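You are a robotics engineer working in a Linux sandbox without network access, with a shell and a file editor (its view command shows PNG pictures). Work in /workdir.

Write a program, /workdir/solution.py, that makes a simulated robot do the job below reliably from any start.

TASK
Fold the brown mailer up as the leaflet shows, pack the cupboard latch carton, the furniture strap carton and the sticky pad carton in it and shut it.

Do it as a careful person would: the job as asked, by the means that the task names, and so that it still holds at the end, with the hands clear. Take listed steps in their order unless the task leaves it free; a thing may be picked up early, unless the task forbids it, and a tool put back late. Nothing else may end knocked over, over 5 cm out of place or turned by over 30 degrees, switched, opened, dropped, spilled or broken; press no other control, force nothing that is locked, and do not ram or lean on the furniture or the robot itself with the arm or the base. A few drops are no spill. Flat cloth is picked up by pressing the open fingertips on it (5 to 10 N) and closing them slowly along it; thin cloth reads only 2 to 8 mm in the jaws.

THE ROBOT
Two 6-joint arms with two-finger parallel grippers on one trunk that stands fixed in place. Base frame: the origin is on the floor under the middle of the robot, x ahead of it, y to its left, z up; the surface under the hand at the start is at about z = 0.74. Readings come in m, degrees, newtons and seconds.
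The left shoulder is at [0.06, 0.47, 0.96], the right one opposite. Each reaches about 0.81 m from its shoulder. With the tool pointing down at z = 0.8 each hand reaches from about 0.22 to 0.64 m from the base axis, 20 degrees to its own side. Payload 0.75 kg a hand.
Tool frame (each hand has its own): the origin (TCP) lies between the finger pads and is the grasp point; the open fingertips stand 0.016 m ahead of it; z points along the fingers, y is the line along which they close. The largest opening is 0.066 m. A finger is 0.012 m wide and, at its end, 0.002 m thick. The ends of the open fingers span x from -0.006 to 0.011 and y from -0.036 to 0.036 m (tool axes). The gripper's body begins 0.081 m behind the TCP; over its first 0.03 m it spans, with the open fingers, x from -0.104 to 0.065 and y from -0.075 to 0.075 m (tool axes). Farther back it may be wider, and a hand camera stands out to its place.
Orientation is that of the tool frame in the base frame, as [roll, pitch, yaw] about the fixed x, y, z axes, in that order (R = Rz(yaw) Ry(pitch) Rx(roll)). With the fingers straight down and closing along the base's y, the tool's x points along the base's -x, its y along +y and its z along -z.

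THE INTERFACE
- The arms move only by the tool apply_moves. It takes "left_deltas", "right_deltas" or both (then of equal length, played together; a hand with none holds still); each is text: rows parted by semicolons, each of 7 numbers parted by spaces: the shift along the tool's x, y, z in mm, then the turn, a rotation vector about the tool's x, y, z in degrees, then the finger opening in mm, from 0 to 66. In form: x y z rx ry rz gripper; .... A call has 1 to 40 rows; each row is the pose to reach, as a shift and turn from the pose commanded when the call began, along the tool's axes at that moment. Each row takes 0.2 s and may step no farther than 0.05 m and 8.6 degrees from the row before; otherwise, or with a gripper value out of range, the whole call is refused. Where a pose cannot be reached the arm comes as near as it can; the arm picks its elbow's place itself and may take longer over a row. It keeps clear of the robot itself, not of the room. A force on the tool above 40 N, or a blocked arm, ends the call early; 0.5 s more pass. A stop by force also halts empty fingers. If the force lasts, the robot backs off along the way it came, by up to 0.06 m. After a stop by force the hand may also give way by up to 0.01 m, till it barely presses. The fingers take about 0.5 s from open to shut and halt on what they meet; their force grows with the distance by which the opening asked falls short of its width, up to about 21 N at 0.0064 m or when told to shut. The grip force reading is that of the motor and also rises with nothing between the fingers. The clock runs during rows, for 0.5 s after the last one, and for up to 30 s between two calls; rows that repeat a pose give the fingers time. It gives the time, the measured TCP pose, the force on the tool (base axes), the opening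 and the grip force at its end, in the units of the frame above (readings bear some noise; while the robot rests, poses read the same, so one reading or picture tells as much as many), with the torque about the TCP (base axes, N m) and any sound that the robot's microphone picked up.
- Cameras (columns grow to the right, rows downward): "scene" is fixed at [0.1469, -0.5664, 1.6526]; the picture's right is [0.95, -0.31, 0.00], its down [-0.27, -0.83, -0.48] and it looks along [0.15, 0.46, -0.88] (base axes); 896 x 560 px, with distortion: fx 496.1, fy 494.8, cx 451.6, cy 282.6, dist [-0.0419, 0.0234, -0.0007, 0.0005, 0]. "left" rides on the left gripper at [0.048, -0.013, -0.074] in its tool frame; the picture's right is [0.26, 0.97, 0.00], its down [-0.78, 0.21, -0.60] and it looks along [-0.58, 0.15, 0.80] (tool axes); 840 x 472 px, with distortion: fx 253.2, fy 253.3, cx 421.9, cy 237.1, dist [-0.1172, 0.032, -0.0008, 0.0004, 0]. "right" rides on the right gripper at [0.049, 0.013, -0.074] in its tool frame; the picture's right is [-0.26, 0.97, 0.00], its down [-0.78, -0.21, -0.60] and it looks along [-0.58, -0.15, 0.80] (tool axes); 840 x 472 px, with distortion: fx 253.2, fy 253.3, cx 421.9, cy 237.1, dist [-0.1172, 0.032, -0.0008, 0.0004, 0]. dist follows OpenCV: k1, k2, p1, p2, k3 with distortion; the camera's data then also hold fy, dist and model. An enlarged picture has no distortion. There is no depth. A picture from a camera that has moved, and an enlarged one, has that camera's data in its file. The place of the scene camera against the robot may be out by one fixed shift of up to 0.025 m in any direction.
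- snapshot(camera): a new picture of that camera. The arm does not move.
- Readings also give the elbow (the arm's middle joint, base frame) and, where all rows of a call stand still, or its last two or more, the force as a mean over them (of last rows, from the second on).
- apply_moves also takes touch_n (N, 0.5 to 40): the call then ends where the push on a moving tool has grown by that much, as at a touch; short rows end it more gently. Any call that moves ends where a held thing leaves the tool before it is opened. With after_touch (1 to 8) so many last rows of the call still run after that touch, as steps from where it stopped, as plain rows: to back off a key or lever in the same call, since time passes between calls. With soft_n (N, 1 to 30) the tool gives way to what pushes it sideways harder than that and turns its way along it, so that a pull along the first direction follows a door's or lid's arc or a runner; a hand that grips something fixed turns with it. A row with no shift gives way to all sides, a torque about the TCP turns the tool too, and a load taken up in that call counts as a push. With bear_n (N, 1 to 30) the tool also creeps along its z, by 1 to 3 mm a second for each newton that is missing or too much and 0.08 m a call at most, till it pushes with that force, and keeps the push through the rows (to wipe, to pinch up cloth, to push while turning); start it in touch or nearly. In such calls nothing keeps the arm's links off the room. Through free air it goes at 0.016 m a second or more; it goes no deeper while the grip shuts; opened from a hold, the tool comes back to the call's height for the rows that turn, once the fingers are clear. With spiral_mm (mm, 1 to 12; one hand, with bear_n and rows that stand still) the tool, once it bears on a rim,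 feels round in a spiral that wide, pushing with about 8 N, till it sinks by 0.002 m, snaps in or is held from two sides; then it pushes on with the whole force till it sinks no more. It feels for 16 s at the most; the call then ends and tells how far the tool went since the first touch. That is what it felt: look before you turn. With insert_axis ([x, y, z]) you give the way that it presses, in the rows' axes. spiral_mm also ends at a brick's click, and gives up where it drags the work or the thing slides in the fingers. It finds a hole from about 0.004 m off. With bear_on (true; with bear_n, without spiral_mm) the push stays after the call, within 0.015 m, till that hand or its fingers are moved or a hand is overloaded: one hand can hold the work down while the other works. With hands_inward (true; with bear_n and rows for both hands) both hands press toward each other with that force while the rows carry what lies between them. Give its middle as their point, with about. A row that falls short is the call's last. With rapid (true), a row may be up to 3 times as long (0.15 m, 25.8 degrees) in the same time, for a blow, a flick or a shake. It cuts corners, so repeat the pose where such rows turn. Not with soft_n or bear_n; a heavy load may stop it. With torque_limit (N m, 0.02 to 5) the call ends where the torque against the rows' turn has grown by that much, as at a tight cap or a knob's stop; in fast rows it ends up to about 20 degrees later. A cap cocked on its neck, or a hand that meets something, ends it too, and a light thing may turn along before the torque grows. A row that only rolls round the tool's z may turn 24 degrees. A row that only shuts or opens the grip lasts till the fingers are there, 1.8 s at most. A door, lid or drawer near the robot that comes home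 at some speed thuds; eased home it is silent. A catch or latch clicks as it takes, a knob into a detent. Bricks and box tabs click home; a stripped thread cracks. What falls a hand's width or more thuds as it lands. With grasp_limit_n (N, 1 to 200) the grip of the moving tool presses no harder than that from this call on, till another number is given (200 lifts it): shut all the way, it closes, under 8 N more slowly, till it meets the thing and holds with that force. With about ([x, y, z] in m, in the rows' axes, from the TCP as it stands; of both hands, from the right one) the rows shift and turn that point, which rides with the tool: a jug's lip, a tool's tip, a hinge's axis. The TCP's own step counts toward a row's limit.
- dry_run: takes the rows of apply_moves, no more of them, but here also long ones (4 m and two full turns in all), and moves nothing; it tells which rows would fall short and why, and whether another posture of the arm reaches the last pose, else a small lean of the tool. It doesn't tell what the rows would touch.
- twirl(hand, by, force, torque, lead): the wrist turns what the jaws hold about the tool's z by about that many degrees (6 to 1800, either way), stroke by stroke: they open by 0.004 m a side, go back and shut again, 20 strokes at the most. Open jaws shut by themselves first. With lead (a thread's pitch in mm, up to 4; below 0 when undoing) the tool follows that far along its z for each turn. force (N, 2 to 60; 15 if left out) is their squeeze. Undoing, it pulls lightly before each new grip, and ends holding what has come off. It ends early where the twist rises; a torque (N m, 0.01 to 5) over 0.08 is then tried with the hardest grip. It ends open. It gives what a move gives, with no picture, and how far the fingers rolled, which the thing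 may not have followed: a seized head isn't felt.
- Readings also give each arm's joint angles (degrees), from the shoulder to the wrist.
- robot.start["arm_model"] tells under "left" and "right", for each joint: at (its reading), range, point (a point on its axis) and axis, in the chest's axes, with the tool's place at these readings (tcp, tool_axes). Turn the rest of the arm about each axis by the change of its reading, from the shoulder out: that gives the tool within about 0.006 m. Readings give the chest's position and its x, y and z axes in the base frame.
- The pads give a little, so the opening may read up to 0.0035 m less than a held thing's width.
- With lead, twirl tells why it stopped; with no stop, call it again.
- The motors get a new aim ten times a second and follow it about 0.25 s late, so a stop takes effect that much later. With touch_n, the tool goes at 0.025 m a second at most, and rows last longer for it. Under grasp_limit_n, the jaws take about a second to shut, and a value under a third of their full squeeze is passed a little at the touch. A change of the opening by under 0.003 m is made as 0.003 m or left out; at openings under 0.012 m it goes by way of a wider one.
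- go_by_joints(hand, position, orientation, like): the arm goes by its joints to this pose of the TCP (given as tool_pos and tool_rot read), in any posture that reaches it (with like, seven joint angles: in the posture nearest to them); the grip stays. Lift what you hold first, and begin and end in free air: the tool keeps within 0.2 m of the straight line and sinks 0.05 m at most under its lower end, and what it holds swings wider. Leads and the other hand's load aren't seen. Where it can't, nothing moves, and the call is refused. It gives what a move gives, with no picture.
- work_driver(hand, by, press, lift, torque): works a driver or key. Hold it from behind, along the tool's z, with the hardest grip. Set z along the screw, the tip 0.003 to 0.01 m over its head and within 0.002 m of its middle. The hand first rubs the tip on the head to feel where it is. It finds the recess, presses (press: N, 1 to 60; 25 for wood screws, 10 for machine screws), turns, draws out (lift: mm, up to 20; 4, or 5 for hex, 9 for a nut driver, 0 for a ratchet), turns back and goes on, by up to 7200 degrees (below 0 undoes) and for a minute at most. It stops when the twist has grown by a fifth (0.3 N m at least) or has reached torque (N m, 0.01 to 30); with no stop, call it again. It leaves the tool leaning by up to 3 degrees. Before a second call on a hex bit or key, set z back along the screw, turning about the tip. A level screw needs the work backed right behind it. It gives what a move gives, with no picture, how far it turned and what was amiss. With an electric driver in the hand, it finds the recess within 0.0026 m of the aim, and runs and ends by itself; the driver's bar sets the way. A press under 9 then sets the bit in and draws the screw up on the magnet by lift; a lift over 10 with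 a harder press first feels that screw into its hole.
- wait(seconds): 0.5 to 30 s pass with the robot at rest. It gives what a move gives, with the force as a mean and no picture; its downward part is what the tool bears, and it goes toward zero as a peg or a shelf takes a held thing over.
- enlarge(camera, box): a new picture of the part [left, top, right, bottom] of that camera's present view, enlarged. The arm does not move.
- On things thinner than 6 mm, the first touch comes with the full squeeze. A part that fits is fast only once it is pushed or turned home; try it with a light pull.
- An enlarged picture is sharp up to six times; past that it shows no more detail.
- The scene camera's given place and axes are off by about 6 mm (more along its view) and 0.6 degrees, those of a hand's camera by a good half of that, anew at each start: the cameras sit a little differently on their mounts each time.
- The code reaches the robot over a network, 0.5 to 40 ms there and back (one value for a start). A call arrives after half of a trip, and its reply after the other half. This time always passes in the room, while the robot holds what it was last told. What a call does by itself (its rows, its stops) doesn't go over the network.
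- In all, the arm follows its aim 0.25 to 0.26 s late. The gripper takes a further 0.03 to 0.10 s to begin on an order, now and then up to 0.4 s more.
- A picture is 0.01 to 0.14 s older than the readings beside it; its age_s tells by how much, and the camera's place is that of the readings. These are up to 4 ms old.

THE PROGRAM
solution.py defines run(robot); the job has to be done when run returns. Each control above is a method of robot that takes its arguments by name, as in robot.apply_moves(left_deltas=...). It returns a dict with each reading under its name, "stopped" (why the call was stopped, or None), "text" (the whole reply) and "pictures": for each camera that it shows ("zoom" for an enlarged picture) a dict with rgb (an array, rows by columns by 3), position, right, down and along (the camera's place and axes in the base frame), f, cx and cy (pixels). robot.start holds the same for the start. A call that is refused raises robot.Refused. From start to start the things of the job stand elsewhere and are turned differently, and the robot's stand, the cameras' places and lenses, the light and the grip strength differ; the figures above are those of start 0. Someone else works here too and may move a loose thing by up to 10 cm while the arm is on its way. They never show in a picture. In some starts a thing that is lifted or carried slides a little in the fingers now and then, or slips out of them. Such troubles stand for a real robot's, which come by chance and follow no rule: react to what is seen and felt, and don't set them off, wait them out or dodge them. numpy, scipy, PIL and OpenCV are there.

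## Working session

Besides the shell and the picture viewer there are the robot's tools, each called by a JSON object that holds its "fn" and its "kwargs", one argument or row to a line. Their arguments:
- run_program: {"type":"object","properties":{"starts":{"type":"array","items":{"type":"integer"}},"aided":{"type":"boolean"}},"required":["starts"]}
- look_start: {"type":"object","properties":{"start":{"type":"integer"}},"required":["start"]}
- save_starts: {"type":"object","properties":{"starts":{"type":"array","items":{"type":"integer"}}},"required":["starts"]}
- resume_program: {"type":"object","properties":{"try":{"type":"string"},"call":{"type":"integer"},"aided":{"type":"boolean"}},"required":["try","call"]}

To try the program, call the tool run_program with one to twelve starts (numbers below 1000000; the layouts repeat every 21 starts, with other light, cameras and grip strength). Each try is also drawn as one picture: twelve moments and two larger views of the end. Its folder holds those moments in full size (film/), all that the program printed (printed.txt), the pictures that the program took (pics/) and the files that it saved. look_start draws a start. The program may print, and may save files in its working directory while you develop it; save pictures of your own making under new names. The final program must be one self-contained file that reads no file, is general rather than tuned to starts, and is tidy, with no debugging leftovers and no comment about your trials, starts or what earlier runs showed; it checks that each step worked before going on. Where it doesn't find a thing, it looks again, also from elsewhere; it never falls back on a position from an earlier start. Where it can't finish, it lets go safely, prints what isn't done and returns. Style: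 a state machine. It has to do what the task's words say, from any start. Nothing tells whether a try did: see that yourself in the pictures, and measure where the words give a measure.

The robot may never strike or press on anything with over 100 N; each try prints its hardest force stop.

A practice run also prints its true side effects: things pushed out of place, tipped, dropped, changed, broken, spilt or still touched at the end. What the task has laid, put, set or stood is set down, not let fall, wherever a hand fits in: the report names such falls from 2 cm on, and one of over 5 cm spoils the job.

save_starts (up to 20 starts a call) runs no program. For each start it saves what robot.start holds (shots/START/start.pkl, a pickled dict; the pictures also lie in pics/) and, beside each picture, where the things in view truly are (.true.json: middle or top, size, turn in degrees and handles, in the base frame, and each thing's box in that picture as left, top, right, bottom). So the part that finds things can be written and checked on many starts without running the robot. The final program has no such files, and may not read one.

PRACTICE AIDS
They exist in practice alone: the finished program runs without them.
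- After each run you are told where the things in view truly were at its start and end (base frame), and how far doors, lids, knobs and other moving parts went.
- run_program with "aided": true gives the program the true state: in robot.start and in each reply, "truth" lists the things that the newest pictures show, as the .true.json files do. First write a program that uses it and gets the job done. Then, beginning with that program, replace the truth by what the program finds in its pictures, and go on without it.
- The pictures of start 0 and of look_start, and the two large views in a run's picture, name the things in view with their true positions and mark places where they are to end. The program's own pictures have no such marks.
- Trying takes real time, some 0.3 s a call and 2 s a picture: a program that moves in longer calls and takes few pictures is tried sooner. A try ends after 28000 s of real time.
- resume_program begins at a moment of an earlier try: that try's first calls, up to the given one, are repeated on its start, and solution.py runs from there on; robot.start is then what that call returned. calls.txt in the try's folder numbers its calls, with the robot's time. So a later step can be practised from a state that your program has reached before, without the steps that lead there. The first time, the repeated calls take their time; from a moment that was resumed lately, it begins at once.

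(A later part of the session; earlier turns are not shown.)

```bash
cd /workdir/runs; for s in 2 5 6; do grep "^==" 060_start$s/trace.txt | tail -1; done; grep -v "measure_arms\|travel\|recover\|hold_base:[57]\|lift_off\|lift_edge:1[247]" 060_start2/trace.txt | cut -c1-165 | sed -n '/ck07/,/ck10/p'
```

```text
== end t1040 real1661
== end t552 real746
== end t96 real118
== fold the right side  ck07_226.pkl t372 real540
  hold_ears:10<side:3            #227 l tip [  1.4  88.9 125.4] err [-1.7  0.6 -4. ] F [-4  3 -1] w65.7
 LOOK hold_ears:11<side:3 p74 [393.6  -8. ] 2.4 461/513 461/513 | dB -5.4 3.0 0.4 z0 t0 fw=71(71) bw=65(65) lfe=91(90) lbe=88(90) (0s)
  hold_ears:12<side:3            #230 l tip [ 3.4 90.9 79.3] err [-0.   0.8 -0.2] F [0 0 3] w65.7
  hold_ears:14<side:3            #235 l tip [ 0.5 89.5 59. ] err [ 0.5 -0.6  0.7] F [ 0 -2 26] w26.4
  lift_edge:2<raise_side:11      #236 r tip [  -3.9 -216.4   49.1] err [-0.9  0.4 -0.9] F [-4 -2  1] w51.2
 LOOK lift_edge:3<raise_side:11 p76 [391.4  -8.1] 3.0 115/165 118/163 | dB -7.6 2.9 1.0 z0 t0 (0s)
  lift_edge:15<raise_side:11     #244 r tip [  -3.6 -209.2    3.7] err [-0.6  0.9  0.3] F [-6 -9  5] w50.5
  lift_edge:18<raise_side:11     #251 r tip [  -3.6 -212.8   81.3] err [-0.6  0.7  0.1] F [ 5  2 -3] w49.0
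 LOOK lift_edge:20<raise_side:11 p77 [394.   -7.4] 2.3 164/230 165/230 | dB -4.0 2.6 0.3 z0 t0 rwt=10(4) riw=6(13) (0s)
  raise_side:13<side:7           #253 r tip [  -3.4 -232.7   23.9] err [-0.4 -0.5 -0.6] F [0 0 2] w40.0
  raise_side:15<side:7           #254 r tip [  -2.4 -141.8  121.5] err [ 0.6 -1.2 -0.1] F [ 0  0 -4] w40.3
  raise_side:16<side:7           #255 r tip [  -0.2 -251.2  105.2] err [ 2.8 -1.2  0.2] F [2 0 2] w40.0
 LOOK raise_side:18<side:7 p78 [394.9  -7.2] 2.3 217/320 217/320 | dB -3.1 2.8 0.3 z0 t0 rwt=10(6) riw=8(14) (0s)
  roll_side:22<side:8            #257 r tip [  -2.4 -253.7   76.5] err [ 0.6 -1.6  0.1] F [ 0 -1  2] w0.0
  roll_side:23<side:8            #258 r tip [  -0.6 -162.5   62.1] err [ 2.4 -2.5  0.1] F [ 0 -2 -3] w0.0
  roll_side:25<side:8            #259 r tip [ -1.2 -98.8  74.5] err [ 1.8 -1.9 -1. ] F [-3 -3  3] w24.5
  roll_side:26<side:8            #260 r tip [ -2.6 -82.1  77.3] err [0.4 4.7 4.4] F [-3 -6  4] w24.2
  roll_side:27<side:8            #261 r tip [ -4.3 -82.2  59.3] err [-1.3  4.6  5.4] F [-5 -8 26] w26.4
  roll_side:29<side:8            #262 r tip [ -6.8 -73.2  21.9] err [-3.8  2.9 -1. ] F [-2 -1  4] w41.8
  roll_side:30<side:8            #263 r tip [ -4.4 -88.3  19.6] err [-1.4  1.7 -1.4] F [5 6 0] w9.0
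  roll_side:31<side:8            #264 r tip [ -5.2 -89.2  19.4] err [-2.2  0.8 -1.6] F [-4 -5  3] w8.7
  roll_side:33<side:8            #265 r tip [ -9.4 -89.4   5.8] err [-6.4  0.6 -8.2] F [ 4  5 11] w9.0
  roll_side:34<side:8            #266 r tip [ -6.9 -85.8  87.6] err [-3.9  0.2 -2.4] F [ 0 -1 -4] w35.7
  roll_side:36<side:8            #267 r tip [ -3.8 -80.4  80.9] err [-0.8 -1.4 -1.1] F [-4 -2  2] w0.0
  roll_side:37<side:8            #268 r tip [ -3.5 -72.8  74.6] err [-0.5  6.2  6.6] F [-2  1 28] w0.0
  roll_side:38<side:8            #269 r tip [  -2.2 -148.2  120.8] err [0.8 1.8 0.8] F [ 4  2 -3] w0.0
 LOOK side:12 p80 [392.6  -5.4] 2.3 546/704 557/671 545/736 521/793 555/718 573/747 541/735 522/793 | dB -5.4 4.6 0.3 z0 t0 row=48(51) rwt=49(41) riw=53(65) (6s)
!!  the right outer wall stands at 48 degrees
      [f81] dB -5.4 4.6 0.3 z0 t0 rwt=49(41) riw=53(65)
== fold the right side  ck07_282.pkl t477 real683
  hold_ears:10<side:3            #283 l tip [ -0.2  88.9 125.6] err [-2.1 -1.3 -1.3] F [-4  5  0] w63.5
 LOOK hold_ears:11<side:3 p83 [393.2  -6.6] 2.3 348/406 348/406 | dB -4.8 3.4 0.3 z0 t0 fw=77(78) bw=73(74) lfe=92(91) lbe=90(90) rwt=49(41) riw=53(65) (0s)
  hold_ears:12<side:3            #286 l tip [ 1.4 89.9 75.8] err [-0.8  0.4 -1.1] F [0 1 2] w63.5
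  hold_ears:14<side:3            #291 l tip [ 0.4 89.8 58.3] err [ 0.4  0.4 -0.1] F [ 2 -2 26] w26.0
  roll_side:19<side:8            #292 r tip [  -3.1 -162.    49.5] err [-0.1 -0.  -1.4] F [-4 -1  3] w24.2
  roll_side:20<side:8            #293 r tip [ -1.7 -99.8  68.4] err [ 1.3 -2.9 -0.6] F [ 1 -1 -4] w24.2
  roll_side:26<side:8            #294 r tip [ -5.7 -82.9  75.2] err [-2.7  3.9  2.2] F [-3 -9 -2] w25.1
  roll_side:27<side:8            #295 r tip [ -8.2 -84.6  49.1] err [-5.2  2.2 -4.9] F [-4 -6 18] w26.7
  roll_side:29<side:8            #296 r tip [ -4.5 -74.7  21.7] err [-1.5  1.4 -1.1] F [-4 -3  2] w43.1
  roll_side:30<side:8            #297 r tip [ -3.  -88.6  20.2] err [ 0.   1.4 -0.8] F [4 4 1] w9.0
  roll_side:31<side:8            #298 r tip [ -3.6 -89.5  20.7] err [-0.6  0.5 -0.3] F [-3 -5  3] w8.7
  roll_side:33<side:8            #299 r tip [ -5.7 -89.7   9.1] err [-2.7  0.3 -4.9] F [ 5  7 11] w9.0
  roll_side:34<side:8            #300 r tip [ -4.4 -84.4  88.8] err [-1.4  1.6 -1.2] F [ 0  1 -5] w35.7
  roll_side:36<side:8            #301 r tip [ -3.5 -77.7  82. ] err [-0.5  1.3  0. ] F [-4 -2  2] w0.0
    TEXT heard: click, click
  roll_side:37<side:8            #302 r tip [ -1.1 -78.   68.6] err [1.9 1.  0.6] F [ 1  5 20] w0.0
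  roll_side:38<side:8            #303 r tip [  -1.7 -149.   120.5] err [1.3 1.  0.5] F [ 5  2 -3] w0.0
 LOOK side:12 p85 [394.6  -2.8] -0.1 440/641 421/606 337/568 401/729 443/640 422/610 379/667 397/728 | dB -6.4 4.2 -0.1 z0 t0 row=99(90) rwt=92(91) riw=86(88) (5s)
== fold the left side  ck08_308.pkl t538 real772
 LOOK hold_base:6<side:5 p87 [394.6  -3.9] -0.1 324/486 327/486 | dB -6.4 3.1 -0.1 z0 t0 (0s)
  hold_base:8<side:5             #313 r tip [-14.8 -40.1   2.9] err [ 2.2 -0.1  0.1] F [ 1  1 28] w0.0
  lift_edge:2<raise_side:11      #314 l tip [ -0.6 216.4  49.4] err [ 2.4 -0.4 -0.6] F [-3  3  0] w49.0
 LOOK lift_edge:3<raise_side:11 p89 [398.2  -1.9] 0.7 76/120 85/123 | dB -2.8 5.1 0.7 z0 t0 (0s)
  lift_edge:15<raise_side:11     #323 l tip [ -4.2 208.3   3.7] err [-1.2 -1.7  0.3] F [-2  7  3] w50.2
  lift_edge:18<raise_side:11     #330 l tip [ -4.4 213.4  80.9] err [-1.4 -0.2 -0.3] F [ 4 -2 -3] w49.0
 LOOK lift_edge:20<raise_side:11 p90 [395.9  -2.9] 0.1 124/234 111/239 121/235 107/241 | dB -5.1 4.1 0.1 z0 t0 lwt=10(-1) liw=-4(-0) (1s)
  raise_side:13<side:7           #332 l tip [ -3.5 233.3  13.1] err [-0.5  0.3  0.6] F [-1  0  1] w40.3
  raise_side:15<side:7           #333 l tip [ -3.1 149.5 115.2] err [-0.1  1.7 -2. ] F [ 0 -1 -4] w40.3
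  raise_side:16<side:7           #334 l tip [ -3.7 249.5 105.9] err [-0.7 -0.5  0.9] F [ 4 -2 -2] w40.3
 LOOK raise_side:18<side:7 p91 [395.6  -4.4] -0.1 191/329 194/331 | dB -5.4 2.6 -0.1 z0 t0 lwt=8(0) liw=-12(1) (0s)
  roll_side:22<side:8            #336 l tip [ -4.6 258.4  66.7] err [-1.6  1.7  0.1] F [0 1 1] w0.0
  roll_side:23<side:8            #337 l tip [ -0.6 160.1  63.4] err [2.4 0.1 1.4] F [-2  0 -2] w0.0
  roll_side:25<side:8            #338 l tip [ -0.3 101.1  73.7] err [ 2.7  4.3 -1.8] F [-3  6  3] w23.6
  roll_side:26<side:8            #339 l tip [ 1.6 86.  75.5] err [ 4.6 -0.8  2.6] F [-3 10  4] w24.2
  roll_side:27<side:8            #340 l tip [-3.7 85.  51.3] err [-0.7 -1.8 -2.7] F [ 1  2 17] w26.7
  roll_side:29<side:8            #341 l tip [-5.9 74.3 22.5] err [-2.9 -1.8 -0.3] F [-1  1  4] w42.2
  roll_side:30<side:8            #342 l tip [-3.2 88.5 20.6] err [-0.2 -1.5 -0.4] F [ 3 -5 -2] w12.1
    TEXT heard: click, click
  roll_side:31<side:8            #343 l tip [-3.9 90.5 20. ] err [-0.9  0.5 -1. ] F [-4  6  4] w9.0
  roll_side:34<side:8            #344 l tip [-6.3 85.9 85.5] err [-3.3 -0.1 -4.5] F [ 0 -1 -3] w36.0
  roll_side:36<side:8            #345 l tip [-4.4 77.7 80.1] err [-1.4 -1.3 -1.9] F [-3  3  2] w0.0
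  roll_side:37<side:8            #346 l tip [-3.  77.6 67.2] err [ 0.  -1.4 -0.8] F [-1 -2 23] w0.0
  roll_side:38<side:8            #347 l tip [ -2.3 148.7 119.6] err [ 0.7 -1.3 -0.4] F [ 4 -2 -3] w0.0
 LOOK side:12 p93 [396.2  -2.8] 1.1 315/509 356/580 266/475 314/619 335/543 355/578 264/496 316/619 | dB -5.8 3.2 1.1 z0 t0 low=89(90) lwt=58(94) liw=58(85) (6s)
!!  the left wall top stands at 58 degrees
      [f94] dB -5.8 3.2 1.1 z0 t0 lwt=58(94) liw=58(85)
== fold the left side  ck08_359.pkl t640 real946
 LOOK hold_base:6<side:5 p96 [395.6  -3. ] 1.0 213/404 213/404 212/404 212/404 | dB -6.4 3.0 1.0 z0 t0 fw=97(89) lwt=58(94) (1s)
  hold_base:8<side:5             #364 r tip [-16.5 -40.8   2.9] err [ 0.5 -0.8  0.1] F [-2  1 25] w0.0
  roll_side:19<side:8            #365 l tip [ -2.3 161.2  49.5] err [ 0.7 -0.8 -1.4] F [-3  2  2] w24.5
  roll_side:20<side:8            #366 l tip [-3.7 96.5 70.6] err [-0.7 -0.5  1.7] F [ 2  0 -4] w24.5
  roll_side:26<side:8            #367 l tip [-6.3 84.3 76.5] err [-3.3 -2.5  3.5] F [-5 10 -1] w26.0
  roll_side:27<side:8            #368 l tip [-10.9  84.6  48.6] err [-7.9 -2.2 -5.3] F [-4  5 17] w26.7
  roll_side:29<side:8            #369 l tip [-4.9 77.5 21. ] err [-1.9  1.4 -1.9] F [-4  4  1] w41.8
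  roll_side:30<side:8            #370 l tip [-4.4 89.2 19.9] err [-1.4 -0.8 -1.1] F [ 4 -6 -1] w9.3
  roll_side:31<side:8            #371 l tip [-7.3 90.4 20. ] err [-4.3  0.4 -1. ] F [-5  6  2] w9.0
  roll_side:33<side:8            #372 l tip [-8.2 90.1  6.6] err [-5.2  0.1 -7.4] F [ 2 -4 11] w9.0
  roll_side:34<side:8            #373 l tip [-4.  85.7 89.7] err [-1.  -0.3 -0.3] F [ 1 -2 -4] w35.7
  roll_side:36<side:8            #374 l tip [-4.  79.7 81. ] err [-1.   0.7 -1. ] F [-2  3  2] w0.0
  roll_side:37<side:8            #375 l tip [-3.9 79.  68.2] err [-0.9 -0.   0.2] F [ 1 -1 25] w0.0
  roll_side:38<side:8            #376 l tip [ -2.8 150.  121.6] err [0.2 0.  1.6] F [ 5 -1 -4] w0.0
 LOOK side:12 p98 [395.8  -4.2] 2.3 325/522 325/559 267/551 320/619 365/558 347/604 289/532 324/620 | dB -5.2 1.8 1.3 z0 t0 low=99(90) lwt=92(94) liw=85(86) (5s)
== fold the tuck flap  ck09_381.pkl t697 real1049
  hold_side:5<tuck:1             #382 r tip [-45.3 -89.3 108.9] err [-3.   0.7 -1.1] F [-3 -5  0] w66.0
 LOOK hold_side:6<tuck:1 p100 [395.2  -4.8] 2.1 251/399 253/399 | dB -5.8 1.2 1.1 z0 t0 fw=100(89) (0s)
  hold_side:7<tuck:1             #385 r tip [-20.  -91.   51.4] err [ 2.  -1.  -0.6] F [-2 -5  2] w40.0
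  hold_side:8<tuck:1             #386 r tip [-18.7 -90.5  51.7] err [ 3.3 -0.5 -0.3] F [-2 -3  1] w8.7
  hold_side:10<tuck:1            #387 r tip [-85.  -83.4  51.5] err [ 0.2 -1.3 -0.5] F [ 3  6 -3] w8.7
  hold_side:12<tuck:1            #388 r tip [-22.1 -92.6  51.4] err [-0.1 -2.6 -0.6] F [3 5 6] w8.7
 LOOK tuck:2 p102 [334.9  -3.6] 0.0 133/214 133/212 | dB -4.1 2.4 1.0 z1 t0 fw=100(89) lid=1(-1) (0s)
  fold_tuck:11<tuck:3            #391 l tip [ 69.2  63.2 223.1] err [ 0.   1.2 -0.6] F [-3  2  2] w39.1
  fold_tuck:12<tuck:3            #392 l tip [ 70.7  62.5 223. ] err [ 1.5  0.5 -0.8] F [-4  3  1] w2.2
  fold_tuck:14<tuck:3            #393 l tip [ 95.8  59.5 149.8] err [-2.2 -2.5 -0.5] F [ 2  0 10] w2.2
  fold_tuck:16<tuck:3            #394 l tip [161.8  58.6 119.5] err [-0.5 -3.4  3.7] F [-3  0  3] w2.2
  fold_tuck:18<tuck:3            #395 l tip [110.1 164.8 223. ] err [ 0.8 -0.7  1. ] F [ 5 -2 -3] w40.0
 LOOK tuck:5 p104 [335.2  -4.7] 0.1 186/291 182/289 | dB -3.8 2.3 2.1 z1 t0 fw=100(89) lid=-22(-44) (1s)
  release:6<tuck:6               #399 r tip [-45.7 -87.8 117.4] err [ 0.6  1.1 -0.2] F [ 0  0 -4] w36.6
!!  the lid stands at -22 degrees
      [f105] dB -2.8 3.3 2.1 z0 t0
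== fold the tuck flap  ck09_407.pkl t756 real1157
  hold_side:5<tuck:1             #408 r tip [-44.1 -89.4 109.1] err [-1.8  0.6 -0.9] F [-2 -3  1] w63.5
 LOOK hold_side:6<tuck:1 p107 [334.1  -4.3] -0.3 224/335 224/335 | dB -3.9 3.7 1.7 z0 t0 fw=100(89) lid=-22(-44) (0s)
  hold_side:7<tuck:1             #411 r tip [-20.2 -91.3  51. ] err [ 1.8 -1.3 -1. ] F [-2 -4  3] w39.7
  hold_side:8<tuck:1             #412 r tip [-19.1 -90.6  51.4] err [ 2.9 -0.6 -0.6] F [-1 -3  1] w8.7
  hold_side:10<tuck:1            #413 r tip [-18.8 -88.1  51.2] err [ 1.8 -2.3 -0.8] F [-2 -6  1] w8.7
  hold_side:12<tuck:1            #414 r tip [-20.6 -91.7  50.6] err [ 1.4 -1.7 -1.4] F [-1 -2 14] w8.7
 LOOK tuck:2 p109 [334.1  -2.2] 0.4 175/275 176/275 | dB -3.9 2.8 1.4 z0 t0 fw=100(90) lid=-33(-44) (1s)
  fold_tuck:11<tuck:3            #417 l tip [104.7  61.  194.8] err [-1.9 -1.  -1.9] F [-5  2  1] w41.2
  fold_tuck:12<tuck:3            #418 l tip [107.3  60.5 196.3] err [ 0.7 -1.5 -0.4] F [-3  2  2] w2.2
  fold_tuck:14<tuck:3            #419 l tip [ 92.1  60.9 142.7] err [-5.9 -1.1 -7.7] F [0 1 5] w1.9
  fold_tuck:16<tuck:3            #420 l tip [160.9  59.9 118.2] err [-1.4 -2.1  2.5] F [-4  1  4] w2.2
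  fold_tuck:18<tuck:3            #421 l tip [111.1 166.4 223.4] err [1.8 0.9 1.4] F [ 5  0 -3] w40.0
 LOOK tuck:5 p111 [334.3  -1.9] 0.9 182/280 183/280 | dB -2.7 3.1 1.9 z0 t0 fw=100(90) lid=-39(-47) (1s)
  release:6<tuck:6               #425 r tip [-44.4 -88.6 118.2] err [-0.3 -0.2  1.5] F [ 0  1 -3] w36.6
== fold the left wing  ck10_426.pkl t801 real1254
```

View /workdir/runs/060_start2/film.png

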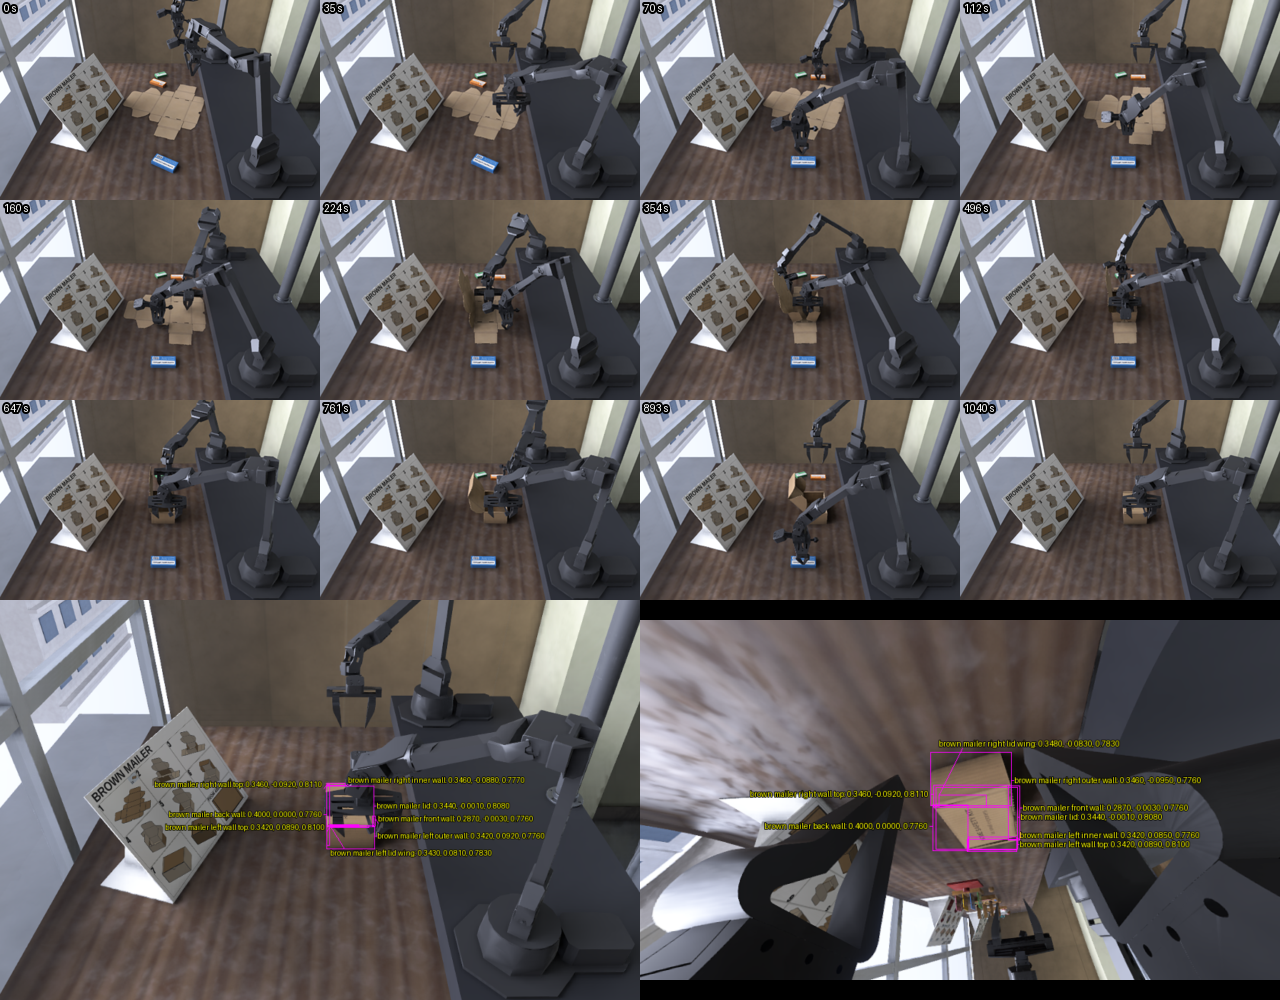

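```bash
cd /workdir/runs; grep -v "measure_arms\|travel\|recover\|hold_base:[57]\|lift_off" 060_start2/trace.txt | cut -c1-165 | sed -n '/ck10/,$p' | grep -v "hold_side:\(5\|7\|10\)\|approach:\|set_down:[34]"; grep "lift_edge:17" 060_start2/trace.txt | tail -12 | cut -c1-130
```

```text
== fold the left wing  ck10_426.pkl t801 real1254
 LOOK hold_side:6<wing:2 p113 [333.6  -0.8] 0.6 219/343 218/343 | dB -3.4 3.2 1.6 z0 t0 fw=100(90) lid=-39(-47) (0s)
  hold_side:8<wing:2             #431 r tip [-20.7 -89.3  52.2] err [1.3 0.7 0.2] F [-2 -3  4] w8.7
  hold_side:12<wing:2            #433 r tip [-20.4 -90.   51.9] err [ 1.6  0.  -0.1] F [-1 -2 15] w8.7
 LOOK wing:3 p115 [334.9  -0.3] 0.6 185/284 186/284 | dB -3.1 2.7 1.6 z0 t0 fw=100(90) lid=-39(-47) (0s)
  fold_wing:17<wing:4            #436 l tip [102.  126.1 113.3] err [-1.4  0.1 -2.9] F [0 1 2] w40.0
  fold_wing:18<wing:4            #437 l tip [102.2 125.9 113.4] err [-1.2 -0.1 -2.8] F [-2  2  3] w2.2
  fold_wing:20<wing:4            #438 l tip [ 72.6  61.7 144.8] err [-0.7 -3.8  1. ] F [-4  6  2] w2.2
  fold_wing:21<wing:4            #439 l tip [ 65.1 119.6 179.4] err [-0.9  0.7  1.4] F [ 5 -3 -2] w30.1
  fold_wing:22<wing:4            #440 l tip [ 95.9 117.3 110.7] err [1.2 0.1 0.1] F [-4  2  2] w54.9
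  fold_wing:23<wing:4            #441 l tip [ 97.2  57.6 112.3] err [ 5.5  5.1 -1.1] F [-5  5  2] w28.2
  fold_wing:24<wing:4            #442 l tip [101.1  55.1 111.3] err [4.5 3.1 2.4] F [-5  4  5] w5.3
  fold_wing:25<wing:4            #443 l tip [ 98.2 175.9 133.2] err [ 1.2  1.3 -0.1] F [ 3 -1 -4] w54.2
  release:6<wing:6               #445 r tip [-43.7 -88.6 117.9] err [0.4 0.6 0. ] F [ 1  2 -4] w36.9
 LOOK wing:8 p117 [334.1  -0.7] -1.0 325/451 348/466 | dB -5.9 3.3 1.0 z0 t0 llw=91(90) (2s)
== fold the right wing  ck11_448.pkl t843 real1346
 LOOK hold_side:6<wing:2 p119 [334.    0.3] -1.5 243/368 263/410 | dB -6.0 4.3 0.5 z0 t0 fw=100(90) lid=-38(-44) (0s)
  hold_side:8<wing:2             #453 l tip [-20.7  88.8  51.7] err [ 1.3 -1.2 -0.3] F [-2  3  1] w8.7
  hold_side:12<wing:2            #455 l tip [-21.6  90.   51.3] err [ 0.4 -0.  -0.7] F [ 1  2 15] w8.7
 LOOK wing:3 p121 [336.5   0.1] -1.1 210/290 210/290 | dB -4.5 2.1 -0.1 z0 t0 fw=100(90) lid=-34(-44) (0s)
  fold_wing:17<wing:4            #458 r tip [  97.4 -128.   117.7] err [-2.3 -2.  -1.7] F [0 0 2] w40.3
  fold_wing:18<wing:4            #459 r tip [  97.4 -127.9  116. ] err [-2.3 -1.9 -3.3] F [-6 -3  3] w2.2
  fold_wing:20<wing:4            #460 r tip [ 66.4 -60.  145.5] err [-1.2  5.6  1. ] F [-3 -6  1] w2.2
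  fold_wing:21<wing:4            #461 r tip [  60.2 -117.7  179.5] err [-0.2  0.4  0.3] F [ 3  5 -1] w30.1
  fold_wing:22<wing:4            #462 r tip [  92.3 -116.9  113.2] err [0.8 0.3 0.1] F [-5 -2  3] w54.9
  fold_wing:23<wing:4            #463 r tip [ 95.4 -58.2 113.2] err [ 7.1 -5.7 -2.4] F [-3 -5  2] w27.9
  fold_wing:24<wing:4            #464 r tip [ 99.3 -56.  112.4] err [ 5.8 -4.   0.9] F [-6 -5  5] w5.0
  fold_wing:25<wing:4            #465 r tip [  94.8 -174.3  134.8] err [ 2.8  0.2 -1.1] F [ 5  2 -4] w53.9
  release:6<wing:6               #467 l tip [-48.3  88.7 118.5] err [-0.6 -0.1  1.3] F [ 1 -1 -3] w36.6
 LOOK wing:8 p123 [337.5   1.6] 2.4 407/523 410/524 | dB -6.5 2.6 1.4 z0 t0 rlw=91(90) (2s)
== pack the cupboard latch carton  ck12_470.pkl t886 real1436
 CARTON p124 clc [393.6 343.6 740. ] 180 h17 mis 1.0 | true [401. 341. 748.] -1 t0
  pick:4<put_in:3                #473 l tip [ 71.9 337.6  29.7] err [ 1.7 -1.7  0.2] F [-3  1  1] w63.5
  pick:6<put_in:3                #475 l tip [ 67.9 340.    7.5] err [-2.3  0.6 -0. ] F [-1  0  2] w63.5
  pick:9<put_in:3                #476 l tip [ 68.2 340.2   6.9] err [-2.1  0.9 -0.6] F [-1  2  4] w49.0
  pick:11<put_in:3               #477 l tip [ 71.2 340.4  33.2] err [1.  1.  0.7] F [-1 -1 -5] w49.0
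  put_in:10<pack:6               #478 l tip [  2.4 221.2 108.8] err [0.4 1.2 1.3] F [ 1 -1 -4] w49.0
 LOOK put_in:11<pack:6 p126 [338.5   1.9] 2.0 215/305 215/305 | dB -5.5 2.9 1.0 z0 t0 (0s)
  put_in:12<pack:6               #481 l tip [ 1.1  2.2 84.1] err [-0.9  2.2 -1.4] F [ 0 -1  1] w49.0
  set_down:2<put_in:14           #486 l tip [ 0.8 -1.3 17.1] err [-1.2 -1.3  2.8] F [ 1 -1  2] w49.0
  put_in:15<pack:6               #489 l tip [  2.5  -2.1 132.5] err [ 0.5 -2.1 -0. ] F [ 1 -1 -3] w54.9
  lies_inside:2<pack:7           #490 l tip [ -4.4  61.9 122.4] err [0.6 1.9 2.4] F [ 4 -7  0] w66.0
 CARTON p127 clc [339.8  -5.  735.8] 92 h17 mis 1.0 | true [344.  -3. 751.] -88 t0
== pack the furniture strap carton  ck13_492.pkl t919 real1477
 CARTON p128 fsc [ 305.4 -344.1  740. ] 0 h16 mis 1.1 | true [ 307. -347.  748.] -180 t0
  pick:4<put_in:3                #495 r tip [ -44.5 -343.6   27.8] err [ 0.4  1.1 -0.7] F [-3 -2  2] w65.1
  pick:6<put_in:3                #500 r tip [ -46.1 -345.     5.8] err [-1.2 -0.3 -0.7] F [1 0 3] w65.1
  pick:9<put_in:3                #501 r tip [ -47.6 -345.2    4.9] err [-2.7 -0.5 -1.6] F [1 0 8] w45.0
  pick:11<put_in:3               #502 r tip [ -44.1 -343.9   33. ] err [0.8 0.8 1.5] F [ 1  0 -4] w45.0
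  put_in:10<pack:6               #503 r tip [   0.8 -220.6  104.5] err [-1.2 -0.6 -2. ] F [ 2  0 -3] w45.0
 LOOK put_in:11<pack:6 p130 [337.8   1.4] 2.6 213/337 208/337 | dB -6.2 2.4 1.6 z0 t0 (0s)
  put_in:12<pack:6               #506 r tip [-0.1 -0.4 78.2] err [-2.1 -0.4 -6.3] F [0 1 2] w45.0
  set_down:2<put_in:14           #510 r tip [ 2.5 -0.1 28.9] err [ 0.5 -0.1  2.6] F [-1 -1  2] w45.0
  put_in:15<pack:6               #513 r tip [  2.9  -1.3 131.9] err [ 0.9 -1.3  0.4] F [ 1  2 -3] w51.2
  lies_inside:2<pack:7           #514 r tip [ -4.2 -57.7 123.8] err [0.8 2.3 3.8] F [ 5  7 -2] w65.7
 CARTON p131 fsc [340.5   6.5 756.1] 94 h16 mis 0.9 | true [345.  -1. 768.] -88 t0
== pack the sticky pad carton  ck14_516.pkl t951 real1517
 CARTON p132 spc [ 416.4 -369.4  740. ] 26 h16 mis 1.4 | true [ 417. -375.  748.] 26 t0
  pick:4<put_in:3                #519 r tip [  61.5 -372.9   28.2] err [-0.2  1.1 -0.3] F [-4 -1  2] w65.7
  pick:6<put_in:3                #520 r tip [  60.6 -373.4    5.8] err [-1.1  0.6 -0.7] F [ 0 -1  2] w65.7
  pick:9<put_in:3                #521 r tip [  60.5 -373.8    5.5] err [-1.2  0.2 -1. ] F [-1 -1  4] w41.2
  pick:11<put_in:3               #522 r tip [  61.2 -372.8   30.3] err [-0.5  1.1 -1.2] F [ 0  1 -5] w41.2
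  put_in:10<pack:6               #523 r tip [   1.1 -219.9  106.3] err [-0.9  0.1 -0.2] F [ 1  0 -4] w41.2
 LOOK put_in:11<pack:6 p134 [338.7   1.8] 2.8 223/348 222/348 | dB -5.3 2.8 1.8 z0 t0 (0s)
  put_in:12<pack:6               #526 r tip [ 0.2 -1.  80.6] err [-1.8 -1.  -3.9] F [0 0 2] w41.2
  set_down:2<put_in:14           #531 r tip [ 2.9  0.  43.9] err [0.9 0.  1.6] F [1 1 2] w41.2
  put_in:15<pack:6               #534 r tip [  2.6  -0.7 128.7] err [ 0.6 -0.7 -2.8] F [ 1  1 -3] w47.1
  lies_inside:2<pack:7           #535 r tip [ -4.3 -60.5 122.4] err [ 0.7 -0.5  2.4] F [ 5  6 -1] w66.0
 CARTON p135 spc [341.9   3.3 772. ] 93 h16 mis 0.6 | true [346.  -3. 784.] 93 t0
== shut the lid  ck15_537.pkl t980 real1553
 LOOK shut:1 p137 [337.7   1.7] 2.5 400/529 399/529 | dB -6.3 2.7 1.5 z0 t0 (1s)
  hold_top:5<shut:2              #540 r tip [  -0.1 -116.6  103.9] err [-0.1 -1.6 -1.1] F [-3 -2  1] w66.0
 LOOK hold_top:6<shut:2 p139 [337.5   2. ] 2.5 329/489 326/489 | dB -6.5 3.0 1.5 z0 t0 fw=100(90) lid=-35(-41) (0s)
  hold_top:7<shut:2              #543 r tip [  1.7 -89.9  79.5] err [ 1.7  0.6 -0.5] F [-3 -3  2] w0.0
  hold_top:9<shut:2              #548 r tip [  1.4 -90.7  71.3] err [ 1.4 -0.2  0.3] F [ 0  2 24] w0.0
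  bring_lid_over:10<shut:3       #549 l tip [137.1  58.8 107.7] err [-4.1  0.8 -9.2] F [-4  3  2] w0.0
  bring_lid_over:12<shut:3       #550 l tip [-19.4  58.7  94.8] err [ 1.3  0.7 -2.5] F [ 1 -1  3] w0.0
  bring_lid_over:13<shut:3       #551 l tip [ 41.2 169.6 153.7] err [ 3.5 -0.4  0.2] F [ 4 -2 -3] w0.0
 LOOK shut:5 p141 [338.9   2.9] 2.2 240/382 216/335 | dB -5.1 3.9 1.2 z1 t0 fw=100(90) lid=40(32) tf=65(70) (1s)
  close_lid:14<shut:6            #555 l tip [ -6.5  18.7 142.7] err [ 0.7 -1.3 -1.3] F [0 1 2] w66.0
  close_lid:15<shut:6            #556 l tip [-13.7  20.5 131.2] err [-0.9  0.5 -2. ] F [ 5 -6  0] w63.2
  close_lid:16<shut:6            #557 l tip [ -5.2  21.3 119.2] err [-0.9  1.3 -1.6] F [ 1 -6  0] w40.3
  close_lid:17<shut:6            #558 l tip [ -9.9  22.9 108.3] err [ 2.1  2.9 -0.4] F [ 1 -5  0] w40.6
  close_lid:18<shut:6            #559 l tip [-15.9  23.8  93.8] err [ 3.9  3.8 -0.3] F [-1 -1  6] w42.2
  close_lid:19<shut:6            #560 l tip [-35.   22.2  99. ] err [4.6 2.2 0.6] F [ 2  0 -2] w62.3
  close_lid:21<shut:6            #561 l tip [-53.6  24.5  66.8] err [ 2.3  4.5 -2.9] F [1 0 5] w62.0
  close_lid:22<shut:6            #562 l tip [-56.4  26.3  60.9] err [-0.4  6.3 -7.3] F [ 1  0 11] w62.6
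  close_lid:23<shut:6            #563 l tip [-52.4  20.7 119.3] err [ 0.   0.7 -0.3] F [ 0 -1 -4] w61.7
  release:6<shut:8               #565 r tip [   1.1 -139.2  135. ] err [ 0.8  0.6 -0.3] F [ 4  4 -3] w0.0
 LOOK shut:10 p143 [335.7   2.2] 1.2 256/379 251/380 | dB -8.3 3.2 0.2 z0 t0 (1s)
== end t1040 real1661
  lift_edge:17<raise_side:11     #245 r tip [  -4.9 -208.6   16.3] err [-1.9  0.7 -1.7] F [ 5 -5 -4] w50.8
  lift_edge:17<raise_side:11     #246 r tip [  -4.6 -205.9   28.9] err [-1.6  0.7 -2.1] F [ 5 -4 -3] w50.8
  lift_edge:17<raise_side:11     #247 r tip [  -4.6 -201.8   42. ] err [-1.6  0.4 -1.4] F [ 5 -3 -2] w50.5
  lift_edge:17<raise_side:11     #248 r tip [  -4.7 -197.7   51.6] err [-1.7 -1.7 -3.1] F [ 4 -3 -2] w50.2
  lift_edge:17<raise_side:11     #249 r tip [  -5.  -190.1   61.7] err [-2.  -1.8 -3. ] F [ 3 -3  0] w49.9
  lift_edge:17<raise_side:11     #250 r tip [  -4.7 -181.8   70.8] err [-1.7 -2.5 -2.4] F [ 3 -3  2] w49.6
  lift_edge:17<raise_side:11     #324 l tip [ -4.3 208.   17.4] err [-1.3 -1.4 -0.5] F [ 5  2 -3] w50.5
  lift_edge:17<raise_side:11     #325 l tip [ -4.4 205.8  31. ] err [-1.4 -0.9  0. ] F [ 6  2 -3] w50.2
  lift_edge:17<raise_side:11     #326 l tip [ -4.6 202.8  41.6] err [-1.6  0.6 -1.8] F [ 6  3 -1] w50.2
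  lift_edge:17<raise_side:11     #327 l tip [ -8.  193.7  52. ] err [-5.  -2.3 -2.8] F [ 5  0 -3] w49.3
  lift_edge:17<raise_side:11     #328 l tip [ -9.6 185.9  60.7] err [-6.6 -2.4 -4.1] F [ 5 -1 -3] w49.3
  lift_edge:17<raise_side:11     #329 l tip [ -9.8 180.1  68. ] err [-6.8  0.8 -5.3] F [ 5 -2 -3] w49.3
```

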